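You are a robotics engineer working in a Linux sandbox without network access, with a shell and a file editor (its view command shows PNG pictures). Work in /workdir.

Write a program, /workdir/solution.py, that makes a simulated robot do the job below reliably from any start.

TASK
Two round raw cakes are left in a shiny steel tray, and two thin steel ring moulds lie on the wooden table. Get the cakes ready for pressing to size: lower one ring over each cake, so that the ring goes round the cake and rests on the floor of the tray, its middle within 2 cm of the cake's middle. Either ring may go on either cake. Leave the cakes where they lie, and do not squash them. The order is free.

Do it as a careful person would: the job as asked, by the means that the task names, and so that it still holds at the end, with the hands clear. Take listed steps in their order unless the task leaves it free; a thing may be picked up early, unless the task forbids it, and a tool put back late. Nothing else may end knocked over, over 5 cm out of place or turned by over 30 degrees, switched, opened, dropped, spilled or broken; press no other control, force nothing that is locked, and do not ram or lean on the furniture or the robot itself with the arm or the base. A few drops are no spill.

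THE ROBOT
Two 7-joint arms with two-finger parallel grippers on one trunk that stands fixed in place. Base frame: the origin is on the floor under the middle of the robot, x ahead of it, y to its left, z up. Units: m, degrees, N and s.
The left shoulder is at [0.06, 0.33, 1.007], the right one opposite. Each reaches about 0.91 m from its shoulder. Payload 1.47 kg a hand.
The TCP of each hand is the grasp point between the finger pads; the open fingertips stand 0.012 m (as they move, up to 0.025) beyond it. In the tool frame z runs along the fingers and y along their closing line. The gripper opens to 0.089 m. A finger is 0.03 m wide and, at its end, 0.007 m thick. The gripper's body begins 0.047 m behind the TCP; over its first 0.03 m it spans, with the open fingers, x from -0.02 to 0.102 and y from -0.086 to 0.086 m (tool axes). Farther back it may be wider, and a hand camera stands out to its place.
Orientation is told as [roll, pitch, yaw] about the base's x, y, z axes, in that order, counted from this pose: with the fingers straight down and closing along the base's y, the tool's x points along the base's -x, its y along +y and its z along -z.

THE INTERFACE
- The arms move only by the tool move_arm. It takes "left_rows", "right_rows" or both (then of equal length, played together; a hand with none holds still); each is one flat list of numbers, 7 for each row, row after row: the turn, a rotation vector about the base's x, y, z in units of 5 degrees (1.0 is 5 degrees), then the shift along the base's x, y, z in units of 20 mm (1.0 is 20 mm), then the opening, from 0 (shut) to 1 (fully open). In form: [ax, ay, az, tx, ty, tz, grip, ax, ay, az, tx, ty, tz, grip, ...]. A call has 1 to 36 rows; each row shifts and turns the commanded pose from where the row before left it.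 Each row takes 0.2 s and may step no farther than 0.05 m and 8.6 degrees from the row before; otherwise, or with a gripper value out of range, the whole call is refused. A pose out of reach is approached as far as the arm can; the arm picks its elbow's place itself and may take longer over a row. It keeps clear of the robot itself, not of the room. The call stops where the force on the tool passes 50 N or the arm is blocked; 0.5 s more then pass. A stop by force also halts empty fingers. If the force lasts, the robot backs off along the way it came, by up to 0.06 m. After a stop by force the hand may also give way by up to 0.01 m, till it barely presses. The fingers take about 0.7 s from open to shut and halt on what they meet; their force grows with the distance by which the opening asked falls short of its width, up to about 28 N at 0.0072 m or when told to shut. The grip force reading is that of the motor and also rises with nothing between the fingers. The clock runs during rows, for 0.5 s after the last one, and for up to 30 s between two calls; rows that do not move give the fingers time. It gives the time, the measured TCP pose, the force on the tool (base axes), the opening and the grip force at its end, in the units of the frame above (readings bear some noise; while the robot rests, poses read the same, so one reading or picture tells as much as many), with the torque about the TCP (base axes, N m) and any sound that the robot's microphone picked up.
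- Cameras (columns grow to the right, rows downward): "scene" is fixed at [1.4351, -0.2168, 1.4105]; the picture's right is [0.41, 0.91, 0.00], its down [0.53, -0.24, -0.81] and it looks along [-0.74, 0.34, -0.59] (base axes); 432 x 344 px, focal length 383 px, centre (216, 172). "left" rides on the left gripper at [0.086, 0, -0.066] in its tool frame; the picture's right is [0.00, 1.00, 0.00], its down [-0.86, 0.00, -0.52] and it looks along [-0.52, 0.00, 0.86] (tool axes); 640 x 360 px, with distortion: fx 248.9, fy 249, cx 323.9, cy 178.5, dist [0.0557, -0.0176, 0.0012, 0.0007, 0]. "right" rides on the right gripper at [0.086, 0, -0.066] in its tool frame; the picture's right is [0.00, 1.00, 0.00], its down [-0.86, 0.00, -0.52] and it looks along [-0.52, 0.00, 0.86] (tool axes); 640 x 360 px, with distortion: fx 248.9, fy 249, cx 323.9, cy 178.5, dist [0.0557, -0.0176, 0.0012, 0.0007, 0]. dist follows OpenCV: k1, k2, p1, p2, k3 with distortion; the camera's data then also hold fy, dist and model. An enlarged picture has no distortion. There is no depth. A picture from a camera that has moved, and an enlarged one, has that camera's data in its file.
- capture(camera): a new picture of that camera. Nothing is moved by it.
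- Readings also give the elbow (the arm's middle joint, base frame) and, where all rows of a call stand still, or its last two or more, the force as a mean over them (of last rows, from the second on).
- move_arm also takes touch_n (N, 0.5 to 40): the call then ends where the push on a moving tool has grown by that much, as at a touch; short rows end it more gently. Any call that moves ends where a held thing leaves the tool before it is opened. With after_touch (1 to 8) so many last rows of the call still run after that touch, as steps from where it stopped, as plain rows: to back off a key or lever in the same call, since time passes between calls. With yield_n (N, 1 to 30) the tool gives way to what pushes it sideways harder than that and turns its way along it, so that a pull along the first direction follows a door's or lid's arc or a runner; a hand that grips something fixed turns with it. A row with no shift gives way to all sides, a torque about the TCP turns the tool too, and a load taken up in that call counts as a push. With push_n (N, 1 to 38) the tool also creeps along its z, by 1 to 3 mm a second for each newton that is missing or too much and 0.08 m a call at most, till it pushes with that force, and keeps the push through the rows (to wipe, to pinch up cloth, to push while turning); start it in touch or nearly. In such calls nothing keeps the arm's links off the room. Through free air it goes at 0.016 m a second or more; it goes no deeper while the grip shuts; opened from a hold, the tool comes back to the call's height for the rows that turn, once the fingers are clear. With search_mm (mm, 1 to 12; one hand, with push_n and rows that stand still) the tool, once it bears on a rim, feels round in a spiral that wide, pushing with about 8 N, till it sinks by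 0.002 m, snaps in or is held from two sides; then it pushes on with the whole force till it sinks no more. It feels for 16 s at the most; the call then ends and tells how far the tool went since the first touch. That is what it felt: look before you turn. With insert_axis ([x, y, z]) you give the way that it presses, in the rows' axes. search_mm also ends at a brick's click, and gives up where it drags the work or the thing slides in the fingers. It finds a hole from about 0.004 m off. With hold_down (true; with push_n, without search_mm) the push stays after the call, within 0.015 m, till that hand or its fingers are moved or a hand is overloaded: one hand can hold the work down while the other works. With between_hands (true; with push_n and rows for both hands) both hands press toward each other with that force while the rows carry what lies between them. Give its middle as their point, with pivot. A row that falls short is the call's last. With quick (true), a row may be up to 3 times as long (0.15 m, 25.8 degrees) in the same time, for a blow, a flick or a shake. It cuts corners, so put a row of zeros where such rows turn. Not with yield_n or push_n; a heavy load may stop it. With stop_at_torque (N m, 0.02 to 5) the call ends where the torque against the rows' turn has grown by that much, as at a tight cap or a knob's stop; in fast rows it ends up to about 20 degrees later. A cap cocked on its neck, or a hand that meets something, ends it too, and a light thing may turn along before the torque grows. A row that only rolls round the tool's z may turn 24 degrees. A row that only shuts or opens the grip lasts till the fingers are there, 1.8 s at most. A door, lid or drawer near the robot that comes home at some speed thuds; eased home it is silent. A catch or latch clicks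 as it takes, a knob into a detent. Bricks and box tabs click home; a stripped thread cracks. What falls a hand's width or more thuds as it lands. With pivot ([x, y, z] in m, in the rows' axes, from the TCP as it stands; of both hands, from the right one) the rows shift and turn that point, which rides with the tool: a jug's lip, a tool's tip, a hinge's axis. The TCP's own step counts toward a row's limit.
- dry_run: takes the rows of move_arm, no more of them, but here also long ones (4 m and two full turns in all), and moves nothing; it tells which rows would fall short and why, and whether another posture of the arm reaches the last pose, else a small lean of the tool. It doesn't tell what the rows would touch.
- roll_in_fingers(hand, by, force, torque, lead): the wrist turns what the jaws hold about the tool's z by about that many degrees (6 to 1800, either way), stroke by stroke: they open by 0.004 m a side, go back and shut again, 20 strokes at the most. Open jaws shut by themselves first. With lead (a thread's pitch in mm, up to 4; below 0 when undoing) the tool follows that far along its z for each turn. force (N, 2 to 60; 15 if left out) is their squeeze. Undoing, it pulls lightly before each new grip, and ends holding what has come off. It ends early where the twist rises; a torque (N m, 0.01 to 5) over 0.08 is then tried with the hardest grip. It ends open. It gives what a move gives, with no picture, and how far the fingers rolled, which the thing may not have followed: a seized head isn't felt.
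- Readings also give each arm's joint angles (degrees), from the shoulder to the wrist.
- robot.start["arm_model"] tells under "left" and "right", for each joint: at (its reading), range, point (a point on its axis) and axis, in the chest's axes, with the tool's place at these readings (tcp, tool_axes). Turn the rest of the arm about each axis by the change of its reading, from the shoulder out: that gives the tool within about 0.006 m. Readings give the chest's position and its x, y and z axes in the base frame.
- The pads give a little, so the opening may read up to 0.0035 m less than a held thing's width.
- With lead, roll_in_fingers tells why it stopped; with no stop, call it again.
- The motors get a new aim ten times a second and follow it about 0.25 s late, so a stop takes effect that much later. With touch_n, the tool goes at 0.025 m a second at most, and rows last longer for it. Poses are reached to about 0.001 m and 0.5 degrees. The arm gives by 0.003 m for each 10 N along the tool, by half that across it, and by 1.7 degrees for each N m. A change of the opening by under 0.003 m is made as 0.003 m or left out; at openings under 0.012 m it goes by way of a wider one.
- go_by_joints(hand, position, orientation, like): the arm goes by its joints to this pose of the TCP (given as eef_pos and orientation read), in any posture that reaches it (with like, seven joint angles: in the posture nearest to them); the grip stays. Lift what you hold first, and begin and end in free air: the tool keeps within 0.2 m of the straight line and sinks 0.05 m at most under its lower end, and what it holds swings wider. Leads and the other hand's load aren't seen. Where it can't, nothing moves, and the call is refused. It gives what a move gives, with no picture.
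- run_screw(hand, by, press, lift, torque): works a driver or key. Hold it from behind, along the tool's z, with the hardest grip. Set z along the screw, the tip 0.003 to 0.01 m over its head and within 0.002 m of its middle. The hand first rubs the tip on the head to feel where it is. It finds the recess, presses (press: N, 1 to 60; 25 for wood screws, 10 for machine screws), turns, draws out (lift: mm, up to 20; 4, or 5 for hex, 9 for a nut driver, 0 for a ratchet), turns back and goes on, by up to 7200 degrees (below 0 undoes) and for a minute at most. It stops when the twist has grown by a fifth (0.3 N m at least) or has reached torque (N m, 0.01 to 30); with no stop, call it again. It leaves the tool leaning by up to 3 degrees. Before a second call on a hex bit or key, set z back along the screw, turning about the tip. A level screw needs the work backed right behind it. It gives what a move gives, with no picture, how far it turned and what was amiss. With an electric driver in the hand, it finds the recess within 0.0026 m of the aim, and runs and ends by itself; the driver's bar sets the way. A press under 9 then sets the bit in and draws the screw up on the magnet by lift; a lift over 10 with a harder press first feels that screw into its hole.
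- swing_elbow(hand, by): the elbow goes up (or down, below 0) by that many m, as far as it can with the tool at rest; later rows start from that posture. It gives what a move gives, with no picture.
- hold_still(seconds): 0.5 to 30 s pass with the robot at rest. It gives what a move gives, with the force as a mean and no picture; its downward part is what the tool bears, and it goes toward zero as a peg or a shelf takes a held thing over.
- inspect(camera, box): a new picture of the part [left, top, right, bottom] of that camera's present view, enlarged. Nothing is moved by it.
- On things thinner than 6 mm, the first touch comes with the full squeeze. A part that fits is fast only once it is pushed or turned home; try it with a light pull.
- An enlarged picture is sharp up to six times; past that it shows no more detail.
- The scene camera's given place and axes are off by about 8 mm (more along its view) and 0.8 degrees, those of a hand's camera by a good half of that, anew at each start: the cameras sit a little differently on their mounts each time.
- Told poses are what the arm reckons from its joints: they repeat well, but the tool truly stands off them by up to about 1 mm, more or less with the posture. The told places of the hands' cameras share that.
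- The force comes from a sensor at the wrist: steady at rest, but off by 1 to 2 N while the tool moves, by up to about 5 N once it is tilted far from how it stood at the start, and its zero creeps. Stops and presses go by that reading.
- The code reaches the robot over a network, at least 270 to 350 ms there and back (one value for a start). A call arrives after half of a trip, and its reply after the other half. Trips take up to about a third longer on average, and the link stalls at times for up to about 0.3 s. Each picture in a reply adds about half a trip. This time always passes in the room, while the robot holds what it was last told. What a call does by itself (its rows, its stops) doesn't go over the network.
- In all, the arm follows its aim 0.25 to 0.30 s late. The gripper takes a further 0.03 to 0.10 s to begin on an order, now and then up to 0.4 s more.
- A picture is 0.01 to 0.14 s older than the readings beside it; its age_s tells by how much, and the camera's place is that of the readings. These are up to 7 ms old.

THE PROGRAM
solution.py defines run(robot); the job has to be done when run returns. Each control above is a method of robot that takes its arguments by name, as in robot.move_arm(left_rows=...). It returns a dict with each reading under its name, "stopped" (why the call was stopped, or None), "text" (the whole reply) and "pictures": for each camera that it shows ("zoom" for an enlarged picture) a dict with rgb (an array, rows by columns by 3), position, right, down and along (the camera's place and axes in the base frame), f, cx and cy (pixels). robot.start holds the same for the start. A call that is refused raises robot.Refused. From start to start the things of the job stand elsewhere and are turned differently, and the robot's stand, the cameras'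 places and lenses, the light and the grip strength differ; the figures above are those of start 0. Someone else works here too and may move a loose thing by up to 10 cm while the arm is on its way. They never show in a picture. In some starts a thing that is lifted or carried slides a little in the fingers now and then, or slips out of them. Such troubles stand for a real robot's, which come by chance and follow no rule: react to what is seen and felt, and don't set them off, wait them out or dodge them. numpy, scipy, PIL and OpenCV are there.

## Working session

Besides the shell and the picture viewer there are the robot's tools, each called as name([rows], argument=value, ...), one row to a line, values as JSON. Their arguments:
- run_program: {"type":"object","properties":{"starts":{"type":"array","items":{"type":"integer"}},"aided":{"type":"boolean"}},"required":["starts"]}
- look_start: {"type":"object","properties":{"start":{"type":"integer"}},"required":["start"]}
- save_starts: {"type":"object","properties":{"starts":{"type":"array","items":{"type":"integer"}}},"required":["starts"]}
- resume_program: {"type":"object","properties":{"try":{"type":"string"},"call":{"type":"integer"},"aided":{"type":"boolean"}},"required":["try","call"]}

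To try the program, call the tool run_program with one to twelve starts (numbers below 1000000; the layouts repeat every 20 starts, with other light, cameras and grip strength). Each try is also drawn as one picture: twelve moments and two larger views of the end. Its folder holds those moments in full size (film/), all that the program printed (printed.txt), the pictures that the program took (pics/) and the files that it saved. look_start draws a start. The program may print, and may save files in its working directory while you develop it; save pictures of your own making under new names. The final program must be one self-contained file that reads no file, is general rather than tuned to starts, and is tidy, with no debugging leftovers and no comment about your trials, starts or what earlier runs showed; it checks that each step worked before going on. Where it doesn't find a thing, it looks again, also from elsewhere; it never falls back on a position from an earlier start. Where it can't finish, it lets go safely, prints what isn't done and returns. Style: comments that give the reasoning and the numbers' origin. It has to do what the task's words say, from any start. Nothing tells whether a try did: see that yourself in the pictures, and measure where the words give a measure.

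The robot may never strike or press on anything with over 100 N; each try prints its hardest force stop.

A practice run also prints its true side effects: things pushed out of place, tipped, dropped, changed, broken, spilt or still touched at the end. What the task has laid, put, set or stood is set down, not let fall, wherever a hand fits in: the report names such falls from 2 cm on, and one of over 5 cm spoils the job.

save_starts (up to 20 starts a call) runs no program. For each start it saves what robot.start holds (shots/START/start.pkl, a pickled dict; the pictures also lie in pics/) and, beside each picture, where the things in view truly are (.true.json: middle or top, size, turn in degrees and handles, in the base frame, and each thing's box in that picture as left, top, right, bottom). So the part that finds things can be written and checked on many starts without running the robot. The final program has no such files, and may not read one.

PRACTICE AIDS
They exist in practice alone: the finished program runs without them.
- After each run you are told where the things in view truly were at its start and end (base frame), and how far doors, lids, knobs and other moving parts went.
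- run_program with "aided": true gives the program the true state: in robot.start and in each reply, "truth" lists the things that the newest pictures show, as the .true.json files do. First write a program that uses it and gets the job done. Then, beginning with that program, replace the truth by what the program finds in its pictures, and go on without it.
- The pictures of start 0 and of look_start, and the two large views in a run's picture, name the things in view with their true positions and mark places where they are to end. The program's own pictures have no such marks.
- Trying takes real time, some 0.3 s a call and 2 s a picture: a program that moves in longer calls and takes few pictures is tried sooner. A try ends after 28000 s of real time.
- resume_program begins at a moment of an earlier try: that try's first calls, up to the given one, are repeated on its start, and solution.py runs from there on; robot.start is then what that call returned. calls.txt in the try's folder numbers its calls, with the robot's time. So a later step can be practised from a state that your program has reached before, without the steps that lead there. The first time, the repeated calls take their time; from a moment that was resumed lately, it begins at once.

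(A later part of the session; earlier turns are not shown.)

```bash
cd /workdir && ls runs | tail -8; ls runs/045_start37; cat runs/045_start37/log.txt | cut -c1-220 | head -150; cat dev/exp6.py; cat dev/dbg.py
```

```text
043_start37
044_start20
044_start36
044_start37
045_start20
045_start21
045_start22
045_start37
calls.txt
film
film.png
log.pkl
log.txt
pics
printed.txt
solution.py
t 2.9 send<go [0.3909, 0.419, 1.117] [0.0, -0.1, 0.0] F [0.1, 0.1, -0.1] w 0.0889 q [  48  -39  -41  115  -25   96 -169] 
t 4.6 send<rise_to [0.4221, -0.19, 1.0992] [-0.2, -0.2, 0.2] F [-0.1, 0.1, -0.1] w 0.0889 q [  66  -22  -36  112  -13   86 -147] 
t 9.4 unfold<take_over [0.4651, -0.0998, 1.0988] [-0.1, 30.8, -150.4] F [0.2, -0.2, -0.4] w 0.0889 q [-80  47 130 128 -52  62  37] 
  pic 0 look<measure_cast
t 10.9 send<go [0.466, -0.0996, 1.0998] [0.3, 31.2, -150.2] F [0.3, 0.0, -0.8] w 0.0889 q [-81  47 130 128 -53  62  37] 
  pic 1 look<look_from_over
t 15.9 send<go [0.6463, 0.0011, 1.0996] [0.1, 31.1, -150.8] F [0.3, 0.1, -0.4] w 0.0889 q [-25  38  78  84 -51  59  27] 
  pic 2 look<look_from_over
t 23.8 send<go [0.5962, 0.0329, 0.8789] [-0.1, 31.1, -146.1] F [0.0, 0.3, -0.3] w 0.0889 q [-20  45  62 107 -73  33  47] 
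  pic 3 look<look_from_over
t 26.5 send<go [0.6967, -0.0545, 0.8797] [-0.2, 30.9, -156.5] F [0.3, 0.1, -0.3] w 0.0889 q [-23  50  58  96 -70  36  41] 
  pic 4 look<look_from_over
    survey (np.float64(0.76), [[0.494, -0.157, 0.769], [0.397, 0.003, 0.774]], [[0.627, 0.056, 0.776], [0.727, -0.04, 0.776]])
t 30.5 send<go [0.3402, -0.0531, 0.959] [0.3, 31.1, -135.1] F [0.1, 0.4, -0.6] w 0.0889 q [-86  49 130 156 -62  41  44] 
  pic 5 look<look_from_over
t 34.5 send<go [0.3953, 0.0009, 0.8601] [0.0, 31.0, -135.3] F [0.1, 0.3, -0.5] w 0.0889 q [-44  11  79 146 -68   4  54] 
  pic 6 look<measure_ring
    measure_ring (array([3.929e-01, 2.000e-04, 7.771e-01]), (array([-10.1,   1.2,   3.1]), 0))
t 38.9 send<go [0.3926, 0.0004, 0.8631] [-0.2, 31.4, -105.3] F [0.5, 0.3, -0.4] w 0.0889 q [-53  43  85 144 -64  20   7] 
  pic 7 look<measure_ring
    measure_ring (array([ 0.395 , -0.004 ,  0.7771]), (array([-8. , -3. ,  3.1]), 0))
t 43.4 send<go [0.4132, -0.0203, 0.8582] [-22.9, 28.9, -147.2] F [0.1, -0.5, -0.2] w 0.0889 q [-54  38  79 146 -57   8  31] 
  pic 8 look<measure_ring
    measure_ring (array([ 3.942e-01, -7.000e-04,  7.789e-01]), (array([-8.8,  0.3,  4.9]), 0))
t 48.1 send<go [0.3923, 0.0007, 0.8633] [-0.2, 31.1, -165.3] F [-0.4, 0.7, 0.0] w 0.0889 q [-56   2 102 144 -63  19  87] 
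  pic 9 look<measure_ring
    measure_ring (array([0.3946, 0.0043, 0.7772]), (array([-8.4,  5.3,  3.2]), 0))
t 52.7 send<go [0.3712, 0.022, 0.8581] [23.1, 28.9, -123.5] F [0.2, 0.1, -0.6] w 0.0889 q [-52  -3 102 144 -74  18  68] 
  pic 10 look<measure_ring
    measure_ring (array([3.932e-01, 5.000e-04, 7.747e-01]), (array([-9.8,  1.5,  0.7]), 0))
t 56.8 send<go [0.3931, 0.0002, 0.8638] [-0.3, 30.7, -135.6] F [-0.2, 0.4, -0.2] w 0.0889 q [-59   4  97 151 -36  -1  28] 
  pic 11 look<measure_ring
    measure_ring (array([3.934e-01, 6.000e-04, 7.776e-01]), (array([-9.6,  1.6,  3.6]), 0))
    calibrate (array([3.9, 5.7, 5.2]), np.float64(0.7607), (array([-1.2,  1.4,  0.7]), 0))
t 61.2 send<go [0.3898, 0.4198, 1.1174] [0.0, -0.1, 0.0] F [0.0, -0.1, -0.1] w 0.0889 q [  49  -40  -41  115  -25   96 -168] 
t 64.4 send<rise_to [0.3927, 0.0003, 1.1006] [-0.1, 30.9, -135.6] F [0.3, 0.2, -0.4] w 0.0889 q [-77  38 135 128 -41  54  30] 
t 65.7 unfold<take_over [0.4659, -0.1002, 1.099] [-0.1, 31.0, -150.1] F [0.3, -0.1, -0.3] w 0.0889 q [-81  47 130 128 -52  62  37] 
  pic 12 look<measure_cast
t 68.0 send<go [0.3437, -0.0545, 0.9601] [0.3, 31.2, -136.3] F [0.3, 0.3, -0.5] w 0.0889 q [-83  51 128 155 -65  44  47] 
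  pic 13 look<look_from_over
t 70.5 send<go [0.4016, 0.0007, 0.8609] [0.2, 30.9, -136.3] F [0.3, 0.4, 0.1] w 0.0889 q [-47  23  84 143 -81  16  62] 
  pic 14 look<measure_ring
    measure_ring (array([4.016e-01, 5.000e-04, 7.747e-01]), (array([-1.4,  1.5,  0.7]), 0))
t 74.6 send<feel_toward [0.4013, 0.0011, 0.8077] [0.1, 30.9, -136.3] F [0.5, 0.1, -0.5] w 0.0889 q [ -32   31   67  140 -103   19   80] 
  pic 15 look<measure_ring
    measure_ring (array([ 4.012e-01, -2.000e-04,  7.739e-01]), (array([-1.8,  0.8, -0.1]), 0))
t 79.7 send<feel_toward [0.4003, 0.0012, 0.778] [0.3, 30.9, -136.2] F [-0.1, 0.1, 0.4] w 0.0889 q [ -28   37   63  138 -113   23   85] stopped in row 17 (right hand): the force on the tool changed by as much as
  pic 16 look<measure_ring
    measure_ring (array([ 4.010e-01, -4.000e-04,  7.741e-01]), (array([-2. ,  0.6,  0.1]), 0))
t 81.4 send<go [0.4015, -0.0001, 0.7856] [-0.2, 31.3, -135.9] F [0.6, -0.1, -0.3] w 0.0889 q [ -29   36   64  138 -112   21   84] 
t 83.3 send<set_opening [0.4018, -0.0004, 0.7854] [-0.2, 31.3, -135.9] F [0.0, 0.1, -0.2] w 0.0668 q [ -29   36   64  138 -112   22   84] 
    grip_ring (array([3.9, 5.7, 5.3]), np.float64(0.76))
    grip_ring (array([3.9, 5.7, 5.3]), np.float64(0.76))
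t 84.8 send<go [0.4013, -0.0002, 0.8053] [-0.1, 31.3, -135.9] F [0.4, 0.3, -0.6] w 0.0668 q [ -32   31   67  140 -105   18   81] 
t 86.1 send<rise_to [0.4013, -0.0002, 0.8431] [-0.2, 31.3, -135.9] F [0.2, 0.2, -0.5] w 0.0668 q [-39  22  74 142 -89  13  69] 
  pic 17 look<lift_ring
    measure_held (array([ -0.8,   0.1, -11.7]), 0.4, (array([-1.5,  0.9,  0.4]), 0))
t 90.6 send<go [0.5697, 0.0163, 0.8431] [-0.1, 30.8, -145.8] F [0.0, 0.2, -0.6] w 0.0668 q [-22  43  59 114 -80  28  54] 
t 92.1 send<go [0.6213, 0.0517, 0.8251] [0.0, 30.8, -145.7] F [0.3, 0.9, -0.3] w 0.0668 q [-12  53  55  99 -79  32  49] 
t 93.5 _dropping<advance [0.6213, 0.0507, 0.825] [0.0, 30.8, -145.7] F [0.1, 0.2, -0.2] w 0.0733 q [-12  53  55  99 -79  32  49] 
t 95.0 _dropping<advance [0.6213, 0.0507, 0.8251] [0.0, 30.9, -145.7] F [0.1, 0.0, -0.3] w 0.0593 q [-12  53  55  99 -79  32  49] 
PRINT Setback: TEST DROP beyond False 0.008.
t 96.2 send<set_opening [0.6213, 0.0507, 0.8251] [0.0, 30.9, -145.7] F [0.0, 0.0, -0.2] w 0.0889 q [-12  53  55  99 -79  32  49] 
t 97.4 send<rise_to [0.6204, 0.0513, 0.8596] [0.0, 30.8, -145.8] F [0.3, 0.3, -0.4] w 0.0889 q [-15  51  59 100 -75  35  46] 
t 98.5 send<go [0.3897, 0.4201, 1.1173] [0.0, -0.1, 0.0] F [-0.1, -0.2, -0.1] w 0.0889 q [  50  -40  -42  115  -26   96 -167] 
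t 101.7 send<rise_to [0.6213, 0.0512, 1.0989] [0.1, 30.8, -145.8] F [0.5, 0.0, -0.6] w 0.0889 q [-19  39  77  83 -51  60  27] 
t 104.0 unfold<take_over [0.4654, -0.1002, 1.0996] [-0.1, 31.0, -150.5] F [0.6, 0.3, -0.2] w 0.0889 q [-81  47 130 128 -52  62  37] 
  pic 18 look<measure_cast
t 106.7 send<go [0.5803, 0.024, 0.8791] [0.4, 31.1, -145.7] F [0.2, 0.7, -0.3] w 0.0889 q [-23  42  64 112 -74  32  49] 
  pic 19 look<look_from_over
t 108.9 send<go [0.5306, -0.0104, 0.8785] [0.1, 31.0, -145.9] F [0.0, 0.4, -0.4] w 0.0889 q [-35  35  70 125 -75  27  53] 
  pic 20 look<look_from_over
    leaning (array([0.6215, 0.0519, 0.7817]), 24, -165) [([0.623, 0.05, 0.783], 23), ([0.502, -0.16, 0.767], 0)]
t 136.5 send<go [0.613, 0.05, 0.8594] [-0.1, 14.7, -165.5] F [0.0, 0.1, 0.0] w 0.0889 q [ -4  52  57  86 -58  58  52] 
t 144.2 send<feel_toward [0.6128, 0.0496, 0.7911] [-0.1, 14.9, -165.4] F [0.1, 0.4, -0.2] w 0.0889 q [ -2  57  53  87 -64  52  56] 
t 146.0 load<lay_flat [0.6128, 0.0496, 0.7914] [-0.1, 14.9, -165.4] F [-0.1, 0.6, -0.2] w 0.0889 q [ -2  57  53  87 -64  52  56] 
t 148.0 send<set_opening [0.6129, 0.0496, 0.7915] [-0.1, 14.9, -165.4] F [-0.1, 0.4, -0.1] w 0.0668 q [ -2  57  53  87 -64  52  56] 
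t 153.1 send<rise_to [0.6126, 0.0502, 0.8125] [-0.1, 14.9, -165.4] F [0.0, 0.1, -1.1] w 0.0668 q [ -3  55  54  87 -62  54  55] 
t 155.0 load<lay_flat [0.6126, 0.0502, 0.8124] [-0.1, 14.9, -165.4] F [-0.2, 0.2, -0.9] w 0.0668 q [ -3  55  54  87 -62  54  55] 
t 159.9 send<feel_toward [0.6133, 0.0499, 0.7927] [-0.1, 14.9, -165.4] F [0.2, 0.2, -0.9] w 0.0668 q [ -3  58  54  87 -64  53  56] 
t 161.3 send<set_opening [0.6132, 0.05, 0.7927] [-0.1, 14.9, -165.4] F [-0.1, 0.1, -0.4] w 0.0889 q [ -3  58  54  87 -64  53  56] 
PRINT Setback: a cake clings to the fallen ring.
t 163.0 send<rise_to [0.6125, 0.0493, 0.86] [-0.1, 14.9, -165.4] F [0.1, 0.1, -0.2] w 0.0889 q [ -4  52  57  86 -58  58  52] 
t 164.1 send<go [0.3896, 0.4198, 1.1174] [0.0, -0.1, 0.0] F [-0.2, -0.2, 0.1] w 0.0889 q [  52  -42  -43  115  -27   97 -166] 
t 167.3 send<rise_to [0.6126, 0.0497, 1.0985] [-0.1, 14.9, -165.6] F [0.0, 0.1, -0.2] w 0.0889 q [  7  43  62  54 -47  88  38] 
t 170.0 unfold<take_over [0.4645, -0.0996, 1.0992] [-0.1, 31.2, -150.3] F [0.5, 0.3, -0.3] w 0.0889 q [-77  50 129 127 -56  65  39] 
  pic 21 look<measure_cast
t 173.1 send<go [0.5982, 0.0247, 0.8794] [0.3, 30.9, -146.4] F [0.6, -0.2, 0.3] w 0.0889 q [-25  50  69 107 -79  39  49] 
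  pic 22 look<look_from_over
t 175.5 send<go [0.564, 0.0084, 0.9589] [-0.1, 30.8, -146.2] F [0.3, -0.1, -0.5] w 0.0889 q [-38  42  83 114 -68  43  43] 
  pic 23 look<look_from_over
t 178.0 send<go [0.6317, 0.0549, 0.8598] [0.0, 30.7, -146.1] F [0.6, -0.5, 0.3] w 0.0889 q [-16  56  64  96 -79  40  45] 
  pic 24 look<measure_ring
    measure_ring (array([0.6318, 0.0518, 0.7866]), (array([ 0.8,  1.8, -1.4]), 18))
t 181.7 send<feel_toward [0.632, 0.0521, 0.8193] [-0.1, 30.7, -146.2] F [0.4, 0.0, -0.6] w 0.0889 q [-14  59  60  96 -84  37  48] 
  pic 25 look<measure_ring
    measure_ring (array([0.6294, 0.0507, 0.7816]), (array([-1.6,  0.7, -6.4]), 18))
t 187.7 send<feel_toward [0.6308, 0.0494, 0.7818] [0.1, 30.9, -146.1] F [0.6, 0.0, -0.4] w 0.0889 q [-13  62  56  96 -89  34  52] stopped in row 22 (right hand): the force on the tool passed its limit at 5
  pic 26 look<measure_ring
    measure_ring (array([0.6307, 0.0517, 0.7829]), (array([-0.3,  1.7, -5.1]), 18))
t 189.4 send<go [0.6315, 0.0527, 0.7886] [0.0, 31.0, -146.2] F [0.5, -0.1, -0.3] w 0.0889 q [-13  62  57  95 -88  35  52] 
t 191.4 send<set_opening [0.6315, 0.0524, 0.7894] [0.0, 31.0, -146.2] F [0.6, -0.3, 0.0] w 0.0681 q [-13  62  57  95 -88  35  52] 
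    grip_ring (array([1.3, 5.7, 9.7]), np.float64(0.76))
t 192.9 send<go [0.6314, 0.0522, 0.8092] [0.0, 31.0, -146.1] F [0.3, -0.3, -0.6] w 0.0681 q [-14  60  59  96 -85  36  50] 
t 194.1 send<rise_to [0.6305, 0.0519, 0.8434] [0.0, 31.0, -146.2] F [0.8, 0.0, -0.7] w 0.0681 q [-15  56  61  97 -81  38  47] 
  pic 27 look<lift_ring
    measure_held (array([ -4.6,   0.8, -18.3]), 3.8, (array([ -4.1,   2.7, -16.9]), 18))
PRINT Setback: the ring has shifted in the fingers.
t 201.6 send<feel_toward [0.6313, 0.0524, 0.7893] [-0.1, 31.0, -146.2] F [0.6, -0.1, 0.4] w 0.0681 q [-12  61  56  95 -87  34  52] stopped in row 21 (right hand): the force on the tool changed by as much as
t 202.9 send<set_opening [0.6312, 0.0524, 0.7893] [-0.1, 31.0, -146.2] F [0.5, -0.1, -0.3] w 0.0884 q [-12  61  56  95 -87  34  52] 
t 204.5 send<rise_to [0.6304, 0.0519, 0.8604] [0.0, 31.0, -146.2] F [0.8, -0.2, -0.1] w 0.0884 q [-16  54  62  97 -78  38  46] 
t 205.6 send<go [0.3899, 0.4202, 1.117] [0.0, -0.1, 0.0] F [0.0, -0.3, 0.0] w 0.0889 q [  52  -42  -43  115  -27   97 -166] 
t 209.0 send<rise_to [0.6311, 0.0521, 1.0994] [-0.1, 31.1, -146.2] F [0.3, -0.1, -0.5] w 0.0884 q [-18  43  80  80 -56  63  28] 
t 211.3 unfold<take_over [0.4653, -0.0998, 1.0994] [-0.1, 30.9, -150.6] F [0.4, -0.3, -0.3] w 0.0884 q [-81  47 130 128 -52  62  37] 
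  pic 28 look<measure_cast
t 214.2 send<go [0.5905, 0.0254, 0.8796] [0.1, 31.2, -146.2] F [-0.1, 0.3, -0.1] w 0.0884 q [-22  43  63 109 -74  32  48] 
  pic 29 look<look_from_over
t 217.4 send<go [0.4272, -0.1855, 0.9592] [0.3, 31.3, -158.1] F [0.4, -0.3, -0.2] w 0.0884 q [-105   52  127  156  -66   44   46] 
  pic 30 look<look_from_over
t 219.9 send<go [0.5031, -0.158, 0.8599] [0.3, 30.8, -158.6] F [0.3, -0.3, -0.2] w 0.0884 q [-70  24  84 143 -82  17  62] 
  pic 31 look<measure_ring
    measure_ring (array([ 0.5012, -0.158 ,  0.7696]), (array([-0.8,  2. , -4.4]), 0))
t 224.2 send<feel_toward [0.5013, -0.1572, 0.8023] [0.2, 30.9, -158.7] F [0.3, -0.2, -0.5] w 0.0884 q [ -55   33   68  140 -105   20   80] 
  pic 32 look<measure_ring
    measure_ring (array([ 0.5005, -0.1581,  0.7687]), (array([-1.5,  1.9, -5.3]), 0))
t 228.5 send<feel_toward [0.5012, -0.1571, 0.7783] [0.1, 30.8, -158.7] F [0.3, -0.2, 0.7] w 0.0889 q [ -52   38   64  138 -112   24   84] stopped in row 14 (right hand): the force on the tool changed by as much as
  pic 33 look<measure_ring
    measure_ring (array([ 0.5002, -0.1579,  0.7688]), (array([-1.8,  2.1, -5.2]), 0))
t 230.2 send<go [0.4997, -0.1592, 0.7854] [-0.3, 31.1, -158.9] F [0.5, -0.2, -0.6] w 0.0884 q [ -53   36   65  139 -111   22   84] 
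t 231.6 send<set_opening [0.5001, -0.1587, 0.785] [-0.3, 31.1, -158.9] F [0.3, -0.1, -0.3] w 0.0671 q [ -53   36   65  139 -111   22   84] 
    grip_ring (array([4.1, 5.7, 4.9]), np.float64(0.7603))
t 233.1 send<go [0.4998, -0.1576, 0.8056] [-0.3, 31.1, -158.8] F [0.4, -0.2, -0.9] w 0.0671 q [ -56   32   68  140 -105   19   80] 
t 234.3 send<rise_to [0.5001, -0.1581, 0.8426] [-0.3, 31.1, -158.9] F [0.3, -0.3, -0.9] w 0.0671 q [-63  23  76 142 -89  14  69] 
  pic 34 look<lift_ring
    measure_held (array([  0.2,   1.1, -10.6]), 0.0, (array([-1.7,  2. ,  0. ]), 0))
t 239.0 send<go [0.5688, 0.016, 0.8427] [0.4, 31.1, -145.5] F [0.0, -0.3, -0.4] w 0.0671 q [-25  47  64 114 -85  32  56] 
  pic 35 look<set_ring
    track_cake (array([0.6353, 0.0503, 0.7763]), (array([-5.7,  2.3,  6.3]), None))
    measure_held (array([  0.1,   0.3, -10.7]), 0.0, (array([-2.1,  1.3, -0. ]), 1))
t 242.4 send<go [0.6352, 0.0494, 0.8216] [-0.1, 31.2, -145.7] F [0.4, 0.1, -0.6] w 0.0671 q [-14  58  58  96 -82  35  47] 
  pic 36 look<set_ring
PRINT Setback: a cake is not to be seen where it lay.
t 244.5 send<rise_to [0.6349, 0.0495, 0.8611] [0.0, 31.2, -145.6] F [0.4, 0.1, -0.8] w 0.0671 q [-16  55  62  97 -78  38  44] 
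t 247.5 send<go [0.5002, -0.1583, 0.8602] [0.0, 31.0, -158.5] F [0.6, 0.1, -0.6] w 0.0671 q [-71  24  84 143 -82  16  62] 
t 253.7 send<feel_toward [0.501, -0.1581, 0.7848] [-0.1, 31.0, -158.5] F [0.5, -0.1, -0.5] w 0.0671 q [ -53   37   65  139 -111   22   83] stopped in row 27 (right hand): the force on the tool changed by as much as
t 255.2 send<set_opening [0.4998, -0.1578, 0.7849] [-0.1, 31.0, -158.5] F [0.2, -0.1, -0.6] w 0.0889 q [ -53   37   65  139 -111   22   84] 
t 256.8 send<rise_to [0.5002, -0.1583, 0.8598] [0.0, 31.0, -158.5] F [0.4, 0.3, -0.7] w 0.0889 q [-70  21  83 144 -80  13  61] 
t 257.9 send<go [0.3899, 0.4202, 1.117] [0.0, -0.1, 0.0] F [-0.2, -0.3, 0.0] w 0.0889 q [  52  -42  -43  115  -27   97 -166] 
t 261.3 send<rise_to [0.5001, -0.1585, 1.0997] [0.0, 31.1, -158.6] F [0.2, 0.0, -0.4] w 0.0889 q [-91  43 130 127 -49  58  35] 
t 262.6 unfold<take_over [0.4653, -0.0997, 1.0995] [0.1, 31.1, -150.6] F [0.5, -0.1, -0.4] w 0.0889 q [-81  47 130 128 -53  62  38] 

# ---- EXPERIMENT: deliberate drops on the way, followed by the program's own recovery
_X={'rng':None,'n':0}
_set_ring=Job.set_ring
def _dropping(job, cake, in_tool, height, lean):
    hand=job.hand
    if _X['rng'] is None: _X['rng']=np.random.default_rng(int(hand.robot.start['pictures']['scene']['rgb'].astype(int).sum()))
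    rng=_X['rng']; _X['n']+=1
    if _X['n'] not in (1,3): return _set_ring(job,cake,in_tool,height,lean)
    kind='beyond'
    axes=job.clear_axes(hand,cake,lean,job.walls)
    goal=at_height(cake,height)-axes@in_tool; start=hand.aim[0]
    n=np.linalg.norm(goal-start); cosv=(goal-start)@direction(46.0)/n
    back={'rim':(0.139+rng.uniform(-0.045,0.025))/cosv,'cake':rng.uniform(0.0,0.055),'beyond':-0.012,'floor':rng.uniform(0.06,0.09)}[kind]
    moving = kind!='beyond' and rng.random()<0.5
    end=start+(goal-start)*(1-back/n); g0=RING_OPENING/FULL_OPENING
    if kind in('cake','beyond'):
        back=abs(back) if kind=='cake' else rng.uniform(0.004,0.009); moving=moving and back>0.02
        start=goal-0.07*np.cross(UP,axes[:,1]); hand.go(start,axes,step=0.03); goal=goal-0.021*UP; n=np.linalg.norm(goal-start); end=start+(goal-start)*(1-back/n); moving=False
    if moving:
        d=(goal-start)/n; hand.go(end-0.06*d,axes,step=0.03)
        row=lambda g:[0,0,0,*map(float,d*1.5),g]
        hand.read(hand.robot.move_arm(**{hand.side+'_rows':row(g0)*2+row(0.85)*(2 if back>0.05 else 1)}))
        hand.aim=hand.pos,hand.axes
    else:
        hand.go(end,axes,step=0.03)
        hand.read(hand.robot.move_arm(**{hand.side+'_rows':[0,0,0,0,0,0,0.82]*2}))
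    hand.read(hand.robot.move_arm(**{hand.side+'_rows':[0,0,0,0,0,0,g0]*2}))
    raise Setback('TEST DROP %s %s %.3f'%(kind,moving,back))
Job.set_ring=_dropping


# ---- DEV WRAPPER
import pickle, sys as _sys
_LOG=[]; _TXT=[]; _T={'truth':[]}
def _say(*a): _TXT.append(' '.join(str(x) for x in a))
def _tn(name,p):
    c=[t for t in _T['truth'] if t['name']==name]
    if not c or p is None: return None
    t=min(c,key=lambda t:np.linalg.norm(np.array(t['centre'])-p))
    T=np.array(t['centre'])+(0.007*UP if name=='ring mould' else 0)
    return np.round((p-T)*1000,1), t.get('tilt')
class _Proxy:
    def __init__(s,r): s._r=r; s.start=r.start; s.Refused=r.Refused
    def __getattr__(s,k):
        f=getattr(s._r,k)
        def g(**kw):
            who='<'.join(_sys._getframe(i).f_code.co_name for i in (2,3))
            try: l=f(**kw)
            except s._r.Refused as e: _say('REFUSED',k,e); raise
            h=kw.get('hand') or kw.get('camera') or ('left' if 'left_rows' in kw else 'right')
            if k=='capture':
                _T['truth']=l.get('truth',[])
                m=_T.get('last',s.start)
                _LOG.append(dict(tag=who,t=m['t'],pic=dict(l['pictures'][h]),truth=_T['truth'],pos=np.array(m[h+'_eef_pos']),ori=m[h+'_orientation'],w=m[h+'_width']))
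                _say('  pic',len(_LOG)-1,who)
            else:
                _T['last']=l
                _say('t',l['t'],who,l[h+'_eef_pos'],l[h+'_orientation'],'F',l[h+'_wrist_force'],'w',l[h+'_width'],'q',np.round(l[h+'_joint angles']).astype(int),(l['stopped'] or '')[:75])
            return l
        return g
def _wrap(cls,name,post):
    f=getattr(cls,name)
    def g(self,*a,**k):
        r=f(self,*a,**k); _say('   ',name,post(self,r,a)); return r
    setattr(cls,name,g)
_wrap(Job,'measure_ring',lambda s,r,a:(np.round(r,4),_tn('ring mould',r)))
_wrap(Job,'measure_held',lambda s,r,a:(np.round((r[0]-s.hand.pos)*1000,1),round(r[1],1),_tn('ring mould',r[0])))
_wrap(Job,'track_cake',lambda s,r,a:(np.round(r,4),_tn('raw cake',r)))
_wrap(Job,'calibrate',lambda s,r,a:(np.round(s.hand.mount*1000,1),round(s.table,4),_tn('ring mould',r)))
_wrap(Job,'grip_ring',lambda s,r,a:(np.round(s.hand.mount*1000,1),round(s.table,4)))
_wrap(Job,'survey',lambda s,r,a:(s.table,np.round(s.loose,3).tolist(),np.round(s.cakes,3).tolist()))
_flr=fit_leaning_ring
def fit_leaning_ring(*a):
    r=_flr(*a); c=[t for t in _T['truth'] if t['name']=='ring mould']
    _say('    leaning',None if r is None else (np.round(r[0],4),round(np.degrees(np.arccos(r[1][2]))),round(heading_of(r[1]))),[(t['centre'],t['tilt']) for t in c]); return r
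_run=run; _print=print
def print(*a): _say('PRINT',*a); _print(*a)
def run(robot):
    try: _run(_Proxy(robot))
    finally:
        open('log.txt','w').write('\n'.join(_TXT)+'\n')
        pickle.dump(_LOG,open('log.pkl','wb'))
```

```bash
cd /workdir && cat runs/045_start37/printed.txt; grep -n -i "limit" runs/045_start37/calls.txt | cut -c1-600; sed -n 150,260p runs/045_start37/log.txt | cut -c1-200 | grep -v "send<go\|unfold\|rise_to"
```

```text
Setback: TEST DROP beyond False 0.008.
Setback: a cake clings to the fallen ring.
Setback: the ring has shifted in the fingers.
Setback: a cake is not to be seen where it lay.
Setback: the ring has been moved.
Setback: TEST DROP beyond False 0.007.
Setback: the fallen ring does not lie flat yet.
Setback: the right arm falls short of [ 0.306 -0.234  0.879].
Both rings lie round their cakes, 1 and 1 mm off the middle.
  pic 37 look<measure_cast
  pic 38 look<look_from_over
  pic 39 look<look_from_over
  pic 40 look<look_from_over
  pic 41 look<look_from_over
    survey (np.float64(0.7602807688017668), [[0.505, -0.154, 0.774], [0.63, 0.054, 0.774]], [[0.727, -0.04, 0.776], [0.637, 0.052, 0.776]])
  pic 42 look<look_from_over
PRINT Setback: the ring has been moved.
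  pic 43 look<measure_cast
  pic 44 look<look_from_over
  pic 45 look<look_from_over
    leaning None [([0.631, 0.05, 0.781], 18), ([0.503, -0.159, 0.767], 0)]
  pic 46 look<look_from_over
  pic 47 look<look_from_over
    leaning None [([0.631, 0.05, 0.781], 18), ([0.503, -0.159, 0.767], 0)]
  pic 48 look<look_from_over
  pic 49 look<look_from_over
    leaning None [([0.631, 0.05, 0.781], 18), ([0.503, -0.159, 0.767], 0)]
  pic 50 look<look_from_over
  pic 51 look<look_from_over
  pic 52 look<look_from_over
  pic 53 look<look_from_over
  pic 54 look<look_from_over
  pic 55 look<look_from_over
    survey (np.float64(0.7602807688017668), [[0.505, -0.158, 0.777]], [[0.727, -0.04, 0.776], [0.637, 0.052, 0.776]])
  pic 56 look<look_from_over
  pic 57 look<measure_ring
    measure_ring (array([ 0.5021, -0.157 ,  0.7751]), (array([-0.9,  2. ,  1.1]), 0))
t 410.5 send<feel_toward [0.5017, -0.1566, 0.8084] [0.0, 31.0, -158.6] F [0.2, 0.0, -0.4] w 0.0889 q [ -63   46   78  141 -106   33   73] 
  pic 58 look<measure_ring
    measure_ring (array([ 0.5015, -0.1571,  0.7745]), (array([-1.5,  1.9,  0.5]), 0))
t 415.5 send<feel_toward [0.5016, -0.1565, 0.7781] [0.0, 31.0, -158.6] F [0.3, 0.0, 0.1] w 0.0889 q [ -59   50   72  140 -113   34   78] stopped in row 18 (right hand): the force on the tool changed b
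  pic 59 look<measure_ring
    measure_ring (array([ 0.501 , -0.1575,  0.7744]), (array([-2. ,  1.5,  0.4]), 0))
t 419.2 send<set_opening [0.5016, -0.1581, 0.7854] [-0.1, 31.0, -158.6] F [0.4, 0.1, -0.3] w 0.0671 q [ -60   48   73  140 -111   34   77] 
    grip_ring (array([3.9, 5.7, 5.2]), np.float64(0.7601))
  pic 60 look<lift_ring
    measure_held (array([ -0.4,   0.6, -11.1]), 0.0, (array([-1.7,  1. ,  0.7]), 0))
t 429.6 _dropping<advance [0.6322, 0.0463, 0.8243] [0.0, 30.8, -134.4] F [0.3, 0.0, -0.3] w 0.0733 q [-21  66  68  96 -84  40  31] 
t 431.0 _dropping<advance [0.6322, 0.0463, 0.8243] [0.0, 30.8, -134.4] F [0.2, 0.2, -0.3] w 0.0593 q [-21  66  68  96 -84  40  31] 
PRINT Setback: TEST DROP beyond False 0.007.
t 432.3 send<set_opening [0.6322, 0.0463, 0.8243] [0.0, 30.8, -134.4] F [0.4, 0.0, -0.3] w 0.0889 q [-21  66  68  96 -84  40  31] 
  pic 61 look<measure_cast
  pic 62 look<look_from_over
  pic 63 look<look_from_over
    leaning (array([0.6331, 0.0488, 0.7859]), 34, -153) [([0.637, 0.049, 0.771], 0), ([0.634, 0.047, 0.785], 0)]
t 479.2 send<feel_toward [0.6252, 0.0452, 0.7956] [0.0, 14.8, -153.3] F [0.4, 0.0, 0.0] w 0.0889 q [ -5  59  55  85 -63  52  40] 
t 481.0 load<lay_flat [0.6252, 0.0452, 0.796] [0.0, 14.8, -153.3] F [0.4, 0.1, 0.1] w 0.0889 q [ -5  59  55  85 -63  52  40] 
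t 483.0 send<set_opening [0.6252, 0.0453, 0.7961] [0.0, 14.8, -153.3] F [0.5, -0.1, 0.1] w 0.0668 q [ -5  59  55  85 -63  52  40] 
t 489.9 load<lay_flat [0.625, 0.0447, 0.8167] [0.0, 14.8, -153.3] F [0.1, 0.3, -0.2] w 0.0668 q [ -6  58  57  85 -62  54  40] 
t 500.2 send<feel_toward [0.5016, -0.1571, 0.7886] [0.1, 0.0, -158.5] F [-0.3, 0.0, -0.2] w 0.0668 q [-43  43  68 124 -53  52  36] stopped in row 27 (right hand): the force on the tool changed by as m
t 501.5 send<set_opening [0.5017, -0.1571, 0.7886] [0.1, 0.0, -158.5] F [-0.3, 0.0, 0.1] w 0.0889 q [-43  43  68 124 -53  52  36] 
  pic 64 look<look_from_over
PRINT Setback: the fallen ring does not lie flat yet.
  pic 65 look<measure_cast
  pic 66 look<look_from_over
  pic 67 look<look_from_over
    leaning None [([0.636, 0.049, 0.771], 0), ([0.506, -0.157, 0.767], 0)]
  pic 68 look<look_from_over
PRINT Setback: the right arm falls short of [ 0.306 -0.234  0.879].
```

```bash
cd /workdir && cat runs/045_start21/printed.txt; cut -c1-200 runs/045_start21/log.txt | grep -v "unfold\|rise_to\|measure_cast" | sed -n 38,175p
```

```text
Setback: TEST DROP beyond False 0.004.
Setback: TEST DROP beyond False 0.007.
Both rings lie round their cakes, 1 and 1 mm off the middle.
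t 78.5 send<feel_toward [0.5955, -0.1815, 0.8071] [-0.2, 30.9, -164.8] F [-0.1, 0.2, -0.1] w 0.0888 q [-52  47  66 125 -98  31  67] 
  pic 15 look<measure_ring
    measure_ring (array([ 0.5963, -0.1807,  0.7741]), (array([-0.7, -1.7,  0.1]), 0))
t 83.7 send<feel_toward [0.5957, -0.182, 0.7779] [-0.1, 30.9, -164.7] F [-0.1, 0.1, 0.2] w 0.0888 q [ -50   51   63  124 -104   32   71] stopped in row 17 (right hand): the force on the tool changed b
  pic 16 look<measure_ring
    measure_ring (array([ 0.5962, -0.1808,  0.7741]), (array([-0.8, -1.8,  0.1]), 0))
t 85.6 send<go [0.596, -0.1808, 0.7847] [-0.2, 30.9, -164.7] F [-0.2, -0.2, -0.1] w 0.0888 q [ -50   51   64  124 -103   32   70] 
t 87.7 send<set_opening [0.5957, -0.1805, 0.785] [-0.1, 30.9, -164.4] F [0.0, 0.1, 0.0] w 0.0667 q [ -50   50   64  124 -103   32   70] 
    grip_ring (array([-2.9, -3.9,  0.7]), np.float64(0.7599))
    grip_ring (array([-2.9, -3.9,  0.7]), np.float64(0.7599))
t 89.2 send<go [0.5956, -0.18, 0.8049] [-0.1, 30.9, -164.4] F [0.0, 0.1, -0.3] w 0.0667 q [-52  48  66 125 -98  31  67] 
  pic 17 look<lift_ring
    measure_held (array([  0.8,  -0.6, -11.3]), -0.4, (array([-0.4, -1.4, -0.3]), 0))
t 95.2 send<go [0.744, -0.0738, 0.8423] [-0.2, 30.8, -159.7] F [0.0, 0.0, -0.4] w 0.0667 q [-23  64  64  85 -81  44  42] 
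t 96.8 send<go [0.8057, -0.0506, 0.824] [-0.2, 31.1, -159.6] F [-0.2, 0.1, -0.2] w 0.0667 q [-10  75  61  61 -77  46  31] 
t 98.3 _dropping<advance [0.8055, -0.0505, 0.8236] [-0.2, 31.1, -159.6] F [-0.1, 0.1, -0.2] w 0.0729 q [-10  75  61  61 -77  46  31] 
t 99.9 _dropping<advance [0.8055, -0.0506, 0.8236] [-0.2, 31.1, -159.6] F [-0.1, 0.1, 0.0] w 0.0589 q [-10  75  61  61 -77  46  31] 
PRINT Setback: TEST DROP beyond False 0.004.
t 101.6 send<set_opening [0.8055, -0.0505, 0.8236] [-0.2, 31.1, -159.6] F [0.0, 0.2, -0.1] w 0.0888 q [-10  75  61  61 -77  46  31] 
t 104.0 send<go [0.3898, 0.42, 1.117] [0.0, 0.0, 0.0] F [0.1, -0.2, 0.1] w 0.0888 q [  52  -42  -43  115  -27   97 -166] 
t 114.2 send<go [0.7589, -0.0673, 0.8793] [0.2, 30.7, -159.6] F [-0.2, -0.1, -0.5] w 0.0888 q [-18  59  59  80 -71  43  36] 
  pic 19 look<look_from_over
t 117.0 send<go [0.7306, -0.079, 0.9583] [0.3, 31.0, -159.6] F [-0.2, 0.0, -0.2] w 0.0888 q [-26  50  67  86 -65  48  35] 
  pic 20 look<look_from_over
t 119.6 send<go [0.8054, -0.0503, 0.8605] [0.2, 30.9, -159.5] F [-0.5, 0.1, 0.1] w 0.0888 q [ -8  68  56  61 -68  46  28] 
  pic 21 look<measure_ring
    measure_ring (array([ 0.8054, -0.051 ,  0.7783]), (array([-0.6, -1. ,  1.3]), 0))
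t 123.7 send<feel_toward [0.8055, -0.0502, 0.8107] [0.3, 31.0, -159.5] F [-0.2, 0.1, 0.1] w 0.0888 q [ -8  73  55  61 -72  42  31] 
  pic 22 look<measure_ring
    measure_ring (array([ 0.8052, -0.0512,  0.7779]), (array([-0.8, -1.2,  0.9]), 0))
t 129.1 send<feel_toward [0.806, -0.0507, 0.7815] [0.2, 31.0, -159.6] F [-0.3, -0.3, 0.6] w 0.0888 q [ -6  76  52  59 -73  40  31] stopped in row 18 (right hand): the force on the tool changed by as m
  pic 23 look<measure_ring
    measure_ring (array([ 0.8053, -0.0514,  0.7776]), (array([-0.7, -1.4,  0.6]), 0))
t 130.9 send<go [0.8047, -0.051, 0.7883] [-0.3, 31.0, -159.3] F [-0.3, 0.1, -0.1] w 0.0888 q [ -7  75  53  60 -72  40  30] 
t 133.1 send<set_opening [0.8049, -0.051, 0.7886] [-0.3, 31.1, -159.3] F [-0.2, 0.0, 0.0] w 0.0665 q [ -7  75  53  60 -72  40  30] 
    grip_ring (array([-3. , -3.9,  0.9]), np.float64(0.7599))
t 134.6 send<go [0.8051, -0.0517, 0.8088] [-0.3, 31.0, -159.3] F [0.0, -0.1, -0.5] w 0.0665 q [ -8  73  54  61 -71  41  30] 
  pic 24 look<lift_ring
    measure_held (array([  0.6,  -0.3, -11.8]), -0.8, (array([-0.9, -1.1, -0.7]), 0))
t 140.1 send<go [0.7436, -0.0739, 0.8439] [0.3, 31.1, -159.5] F [-0.2, -0.1, -0.2] w 0.0665 q [-20  59  56  85 -74  38  41] 
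  pic 25 look<set_ring
    track_cake (array([ 0.8066, -0.0464,  0.7759]), (array([0.6, 0.6, 0.9]), None))
    measure_held (array([  0.7,  -0.2, -11.4]), -0.4, (array([-0.7, -1.1, -0.5]), 1))
t 143.6 send<go [0.8068, -0.047, 0.8226] [0.3, 31.1, -159.6] F [-0.2, -0.2, -0.2] w 0.0665 q [ -6  72  54  60 -70  42  30] 
  pic 26 look<set_ring
    track_cake (array([ 0.8067, -0.0467,  0.7759]), (array([0.7, 0.3, 0.9]), None))
    measure_held (array([  0.4,  -0.1, -11.5]), -0.4, (array([-0.8, -1.1,  0.1]), 1))
t 152.2 send<feel_toward [0.8064, -0.0459, 0.7889] [0.3, 31.1, -159.5] F [0.0, -0.1, 0.6] w 0.0665 q [ -5  74  51  59 -71  40  31] stopped in row 31 (right hand): the force on the tool changed by as m
  pic 27 look<set_ring
    measure_held (array([  0.6,  -0.5, -11.5]), -0.8, (array([-0. , -1.4, -0.6]), 1))
t 155.0 send<set_opening [0.8064, -0.0458, 0.7889] [0.3, 31.1, -159.5] F [-0.3, 0.0, 0.1] w 0.0888 q [ -5  74  51  59 -71  40  31] 
t 158.3 send<go [0.7695, -0.0612, 0.8795] [-0.3, 31.2, -159.3] F [-0.2, -0.1, 0.0] w 0.0888 q [-15  60  56  76 -68  42  34] 
  pic 28 look<look_from_over
    track_cake (array([ 0.8066, -0.0467,  0.7759]), (array([0.6, 0.3, 0.9]), None))
t 160.7 send<go [0.3898, 0.42, 1.117] [0.0, 0.0, 0.0] F [-0.1, -0.4, -0.1] w 0.0888 q [  52  -42  -43  115  -27   97 -166] 
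t 169.9 send<go [0.4021, -0.0813, 0.9597] [0.0, 30.9, -143.9] F [-0.2, 0.0, 0.1] w 0.0888 q [-84  48 122 150 -67  44  47] 
  pic 30 look<look_from_over
t 173.4 send<go [0.4673, -0.0333, 0.86] [0.1, 30.9, -143.9] F [-0.3, -0.1, 0.2] w 0.0888 q [-47  31  78 137 -84  22  62] 
  pic 31 look<measure_ring
    measure_ring (array([ 0.4658, -0.0342,  0.7746]), (array([-0.2, -1.2,  0.6]), 0))
t 177.6 send<feel_toward [0.465, -0.0339, 0.8066] [0.1, 30.9, -143.9] F [-0.2, -0.2, 0.1] w 0.0888 q [ -37   36   66  135 -101   23   75] 
  pic 32 look<measure_ring
    measure_ring (array([ 0.4657, -0.0346,  0.7736]), (array([-0.3, -1.6, -0.4]), 0))
t 182.6 send<feel_toward [0.4655, -0.0346, 0.7778] [0.1, 30.8, -143.9] F [-0.1, -0.2, 0.8] w 0.0888 q [ -33   41   62  134 -109   25   80] stopped in row 17 (right hand): the force on the tool changed
  pic 33 look<measure_ring
    measure_ring (array([ 0.4658, -0.0346,  0.7739]), (array([-0.2, -1.6, -0.1]), 0))
t 184.6 send<go [0.4654, -0.0344, 0.7852] [-0.2, 31.1, -144.0] F [-0.3, -0.3, 0.1] w 0.0888 q [ -34   40   63  134 -108   24   79] 
t 186.7 send<set_opening [0.4659, -0.0341, 0.7854] [-0.4, 31.2, -144.1] F [0.2, 0.0, 2.2] w 0.0667 q [ -34   40   63  134 -108   24   79] 
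    grip_ring (array([-3. , -3.9,  1. ]), np.float64(0.7598))
t 188.3 send<go [0.4653, -0.0348, 0.8053] [-0.4, 31.1, -144.1] F [-0.3, -0.2, -0.3] w 0.0667 q [ -36   36   66  135 -102   22   76] 
  pic 34 look<lift_ring
    measure_held (array([ -2.3,  -1.4, -13.1]), 2.6, (array([-0.7, -1. , -0.5]), 3))
t 194.7 send<go [0.6526, 0.0152, 0.8444] [0.1, 31.3, -149.8] F [-0.2, -0.1, -0.2] w 0.0665 q [-18  54  59  98 -79  36  47] 
t 196.3 send<go [0.7074, 0.0475, 0.8255] [0.0, 31.0, -149.7] F [-0.3, 0.0, -0.2] w 0.0665 q [ -7  64  56  79 -76  39  39] 
t 197.8 _dropping<advance [0.7073, 0.0472, 0.8255] [0.0, 31.1, -149.7] F [-0.3, -0.1, -0.1] w 0.0729 q [ -7  64  56  79 -76  39  39] 
t 199.4 _dropping<advance [0.7073, 0.0472, 0.8255] [0.0, 31.1, -149.7] F [-0.3, -0.1, -0.2] w 0.0589 q [ -7  64  56  79 -76  39  39] 
PRINT Setback: TEST DROP beyond False 0.007.
t 200.9 send<set_opening [0.7073, 0.0472, 0.8255] [0.0, 31.1, -149.7] F [-0.4, -0.2, -0.1] w 0.0888 q [ -7  64  56  79 -76  39  39] 
t 203.3 send<go [0.3898, 0.42, 1.117] [0.0, 0.0, 0.0] F [-0.1, -0.3, 0.1] w 0.0888 q [  52  -42  -43  115  -27   97 -166] 
t 212.9 send<go [0.665, 0.022, 0.8796] [0.2, 31.0, -150.1] F [0.0, 0.1, -0.1] w 0.0888 q [-16  52  60  94 -72  38  42] 
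  pic 36 look<look_from_over
t 215.4 send<go [0.6122, -0.0083, 0.8789] [0.2, 30.9, -150.1] F [-0.1, -0.1, -0.2] w 0.0888 q [-26  43  62 109 -73  33  48] 
  pic 37 look<look_from_over
    leaning (array([0.7019, 0.0476, 0.7756]), 13, -151) [([0.702, 0.049, 0.771], 1), ([0.807, -0.045, 0.77], 0)]
t 243.4 send<go [0.6944, 0.0424, 0.861] [-0.2, 15.0, -151.1] F [0.5, -0.3, 0.4] w 0.0888 q [  1  63  57  63 -57  63  25] 
t 251.5 send<feel_toward [0.6938, 0.043, 0.7879] [0.0, 15.0, -151.0] F [-0.2, -0.2, 0.0] w 0.0888 q [  1  69  54  65 -61  56  27] 
t 252.7 send<feel_toward [0.6941, 0.0428, 0.7862] [0.0, 15.0, -151.0] F [-0.1, -0.1, -0.1] w 0.0888 q [  1  69  54  65 -61  56  27] 
t 254.6 load<lay_flat [0.6941, 0.0427, 0.7863] [0.0, 15.0, -151.0] F [-0.1, 0.0, 0.0] w 0.0888 q [  1  69  54  65 -61  56  27] 
t 256.7 send<set_opening [0.6941, 0.0427, 0.7864] [0.0, 15.0, -151.0] F [-0.1, 0.0, -0.1] w 0.0672 q [  1  69  54  65 -61  56  27] 
t 263.7 load<lay_flat [0.6938, 0.0426, 0.8076] [0.0, 15.0, -151.0] F [-0.5, -0.1, 0.1] w 0.0672 q [  1  67  55  65 -60  58  26] 
t 268.0 send<go [0.4653, -0.0349, 0.8589] [0.0, 2.0, -143.7] F [-0.1, 0.0, -0.2] w 0.0672 q [-32  42  78 117 -49  60  33] 
t 274.5 send<feel_toward [0.4651, -0.0346, 0.7842] [0.0, 2.0, -143.7] F [-0.3, -0.1, 1.0] w 0.0672 q [-26  47  67 119 -57  53  38] stopped in row 28 (right hand): the force on the tool changed by as m
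t 276.0 send<set_opening [0.4651, -0.0346, 0.7842] [0.0, 2.0, -143.7] F [-0.2, 0.1, 0.1] w 0.0888 q [-26  47  67 119 -57  53  38] 
t 279.6 send<go [0.4335, -0.0576, 0.8792] [-0.1, 31.0, -144.2] F [-0.4, 0.0, 0.2] w 0.0888 q [-67  27  96 146 -78  20  58] 
  pic 38 look<look_from_over
t 282.2 send<go [0.4049, -0.0789, 0.9587] [-0.1, 31.0, -144.2] F [-0.3, 0.2, -0.3] w 0.0888 q [-85  45 122 150 -65  40  46] 
  pic 39 look<look_from_over
t 285.0 send<go [0.4706, -0.0305, 0.8594] [-0.1, 30.9, -144.1] F [-0.4, 0.1, 0.0] w 0.0888 q [-43  26  73 137 -80  18  60] 
  pic 40 look<measure_ring
    measure_ring (array([ 0.47  , -0.0314,  0.7742]), (array([-0. , -1.4,  0.2]), 0))
t 289.4 send<feel_toward [0.4709, -0.0318, 0.8064] [0.0, 30.9, -143.6] F [-0.2, 0.0, 0.3] w 0.0888 q [-32  33  61 134 -99  19  75] 
  pic 41 look<measure_ring
    measure_ring (array([ 0.4696, -0.0316,  0.7737]), (array([-0.4, -1.6, -0.3]), 0))
t 294.3 send<feel_toward [0.4707, -0.0319, 0.7777] [0.0, 30.9, -143.6] F [-0.3, -0.1, 0.4] w 0.0888 q [ -29   38   58  132 -108   21   81] stopped in row 16 (right hand): the force on the tool changed
  pic 42 look<measure_ring
    measure_ring (array([ 0.4696, -0.0319,  0.7736]), (array([-0.4, -1.9, -0.4]), 0))
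t 296.1 send<go [0.4693, -0.0323, 0.7848] [0.0, 30.9, -144.1] F [-0.4, 0.1, 0.1] w 0.0888 q [ -30   37   59  133 -106   21   80] 
t 298.2 send<set_opening [0.4694, -0.0321, 0.785] [0.0, 30.9, -144.1] F [-0.2, 0.1, 0.2] w 0.0667 q [ -30   37   59  133 -106   21   80] 
    grip_ring (array([-3. , -3.9,  0.9]), np.float64(0.7597))
t 299.8 send<go [0.4693, -0.0322, 0.8045] [0.0, 30.9, -144.1] F [-0.3, 0.0, -0.3] w 0.0667 q [ -32   33   61  134 -100   19   76] 
  pic 43 look<lift_ring
    measure_held (array([  0.8,  -0.1, -11.5]), 0.0, (array([ 0.1, -1.3, -0.8]), 0))
t 306.2 send<go [0.6497, 0.0139, 0.8429] [0.1, 31.2, -150.0] F [-0.4, 0.0, -0.5] w 0.0667 q [-16  51  55  98 -76  32  47] 
  pic 44 look<set_ring
    track_cake (array([0.6417, 0.0375, 0.7757]), (array([ -0.3,  -3.5, -10.3]), None))
t 308.8 send<go [0.5936, -0.0138, 0.844] [0.0, 31.1, -131.7] F [-0.4, 0.0, -0.1] w 0.0667 q [-31  51  64 113 -72  27  25] 
  pic 45 look<set_ring
    track_cake (array([0.6548, 0.0437, 0.7757]), (array([-0.2, -1.3, -1.3]), None))
t 311.0 send<go [0.6074, -0.0087, 0.8426] [-0.1, 30.9, -131.9] F [-0.4, 0.1, -0.1] w 0.0667 q [-29  53  64 109 -71  28  24] 
  pic 46 look<set_ring
    track_cake (array([0.6548, 0.0434, 0.7757]), (array([-0.2, -1.6, -1.3]), None))
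    measure_held (array([ -1.2,  -1.7, -13.1]), 2.6, (array([-0.8, -1.4, -0.5]), 3))
t 314.6 send<go [0.656, 0.0447, 0.8239] [-0.1, 31.0, -131.9] F [-0.4, 0.2, -0.1] w 0.0667 q [-16  62  60  92 -71  33  20] 
  pic 47 look<set_ring
    track_cake (array([0.6537, 0.0422, 0.7757]), (array([-1.3, -2.8, -1.3]), None))
    measure_held (array([ -1.5,  -1.9, -13.4]), 3.4, (array([-0.5, -2.2, -0.5]), 3))
t 322.8 send<feel_toward [0.656, 0.0449, 0.7918] [0.0, 31.0, -131.8] F [0.1, 0.2, 0.8] w 0.0667 q [-14  64  56  91 -73  30  22] stopped in row 29 (right hand): the force on the tool changed by as much
  pic 48 look<set_ring
    measure_held (array([ -1.5,  -1.6, -12.9]), 3.0, (array([-0.5, -1.7, -0.1]), 3))
t 325.4 send<set_opening [0.656, 0.045, 0.7919] [0.0, 31.0, -131.8] F [-0.3, 0.1, 0.2] w 0.0888 q [-14  64  56  91 -73  30  22] 
t 328.8 send<go [0.621, 0.0215, 0.8789] [-0.1, 31.3, -147.9] F [-0.4, 0.1, 0.2] w 0.0888 q [-20  46  60 104 -72  33  45] 
  pic 49 look<look_from_over
    track_cake (array([0.655 , 0.0431, 0.7757]), (array([ 0. , -1.9, -0.3]), None))
t 332.2 send<go [0.7701, -0.0606, 0.8793] [-0.2, 31.1, -159.6] F [-0.3, -0.2, 0.3] w 0.0888 q [-14  59  54  76 -65  41  33] 
  pic 50 look<look_from_over
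    track_cake (array([ 0.8067, -0.0467,  0.7757]), (array([0.7, 0.3, 0.7]), None))
PRINT Both rings lie round their cakes, 1 and 1 mm off the middle.
```

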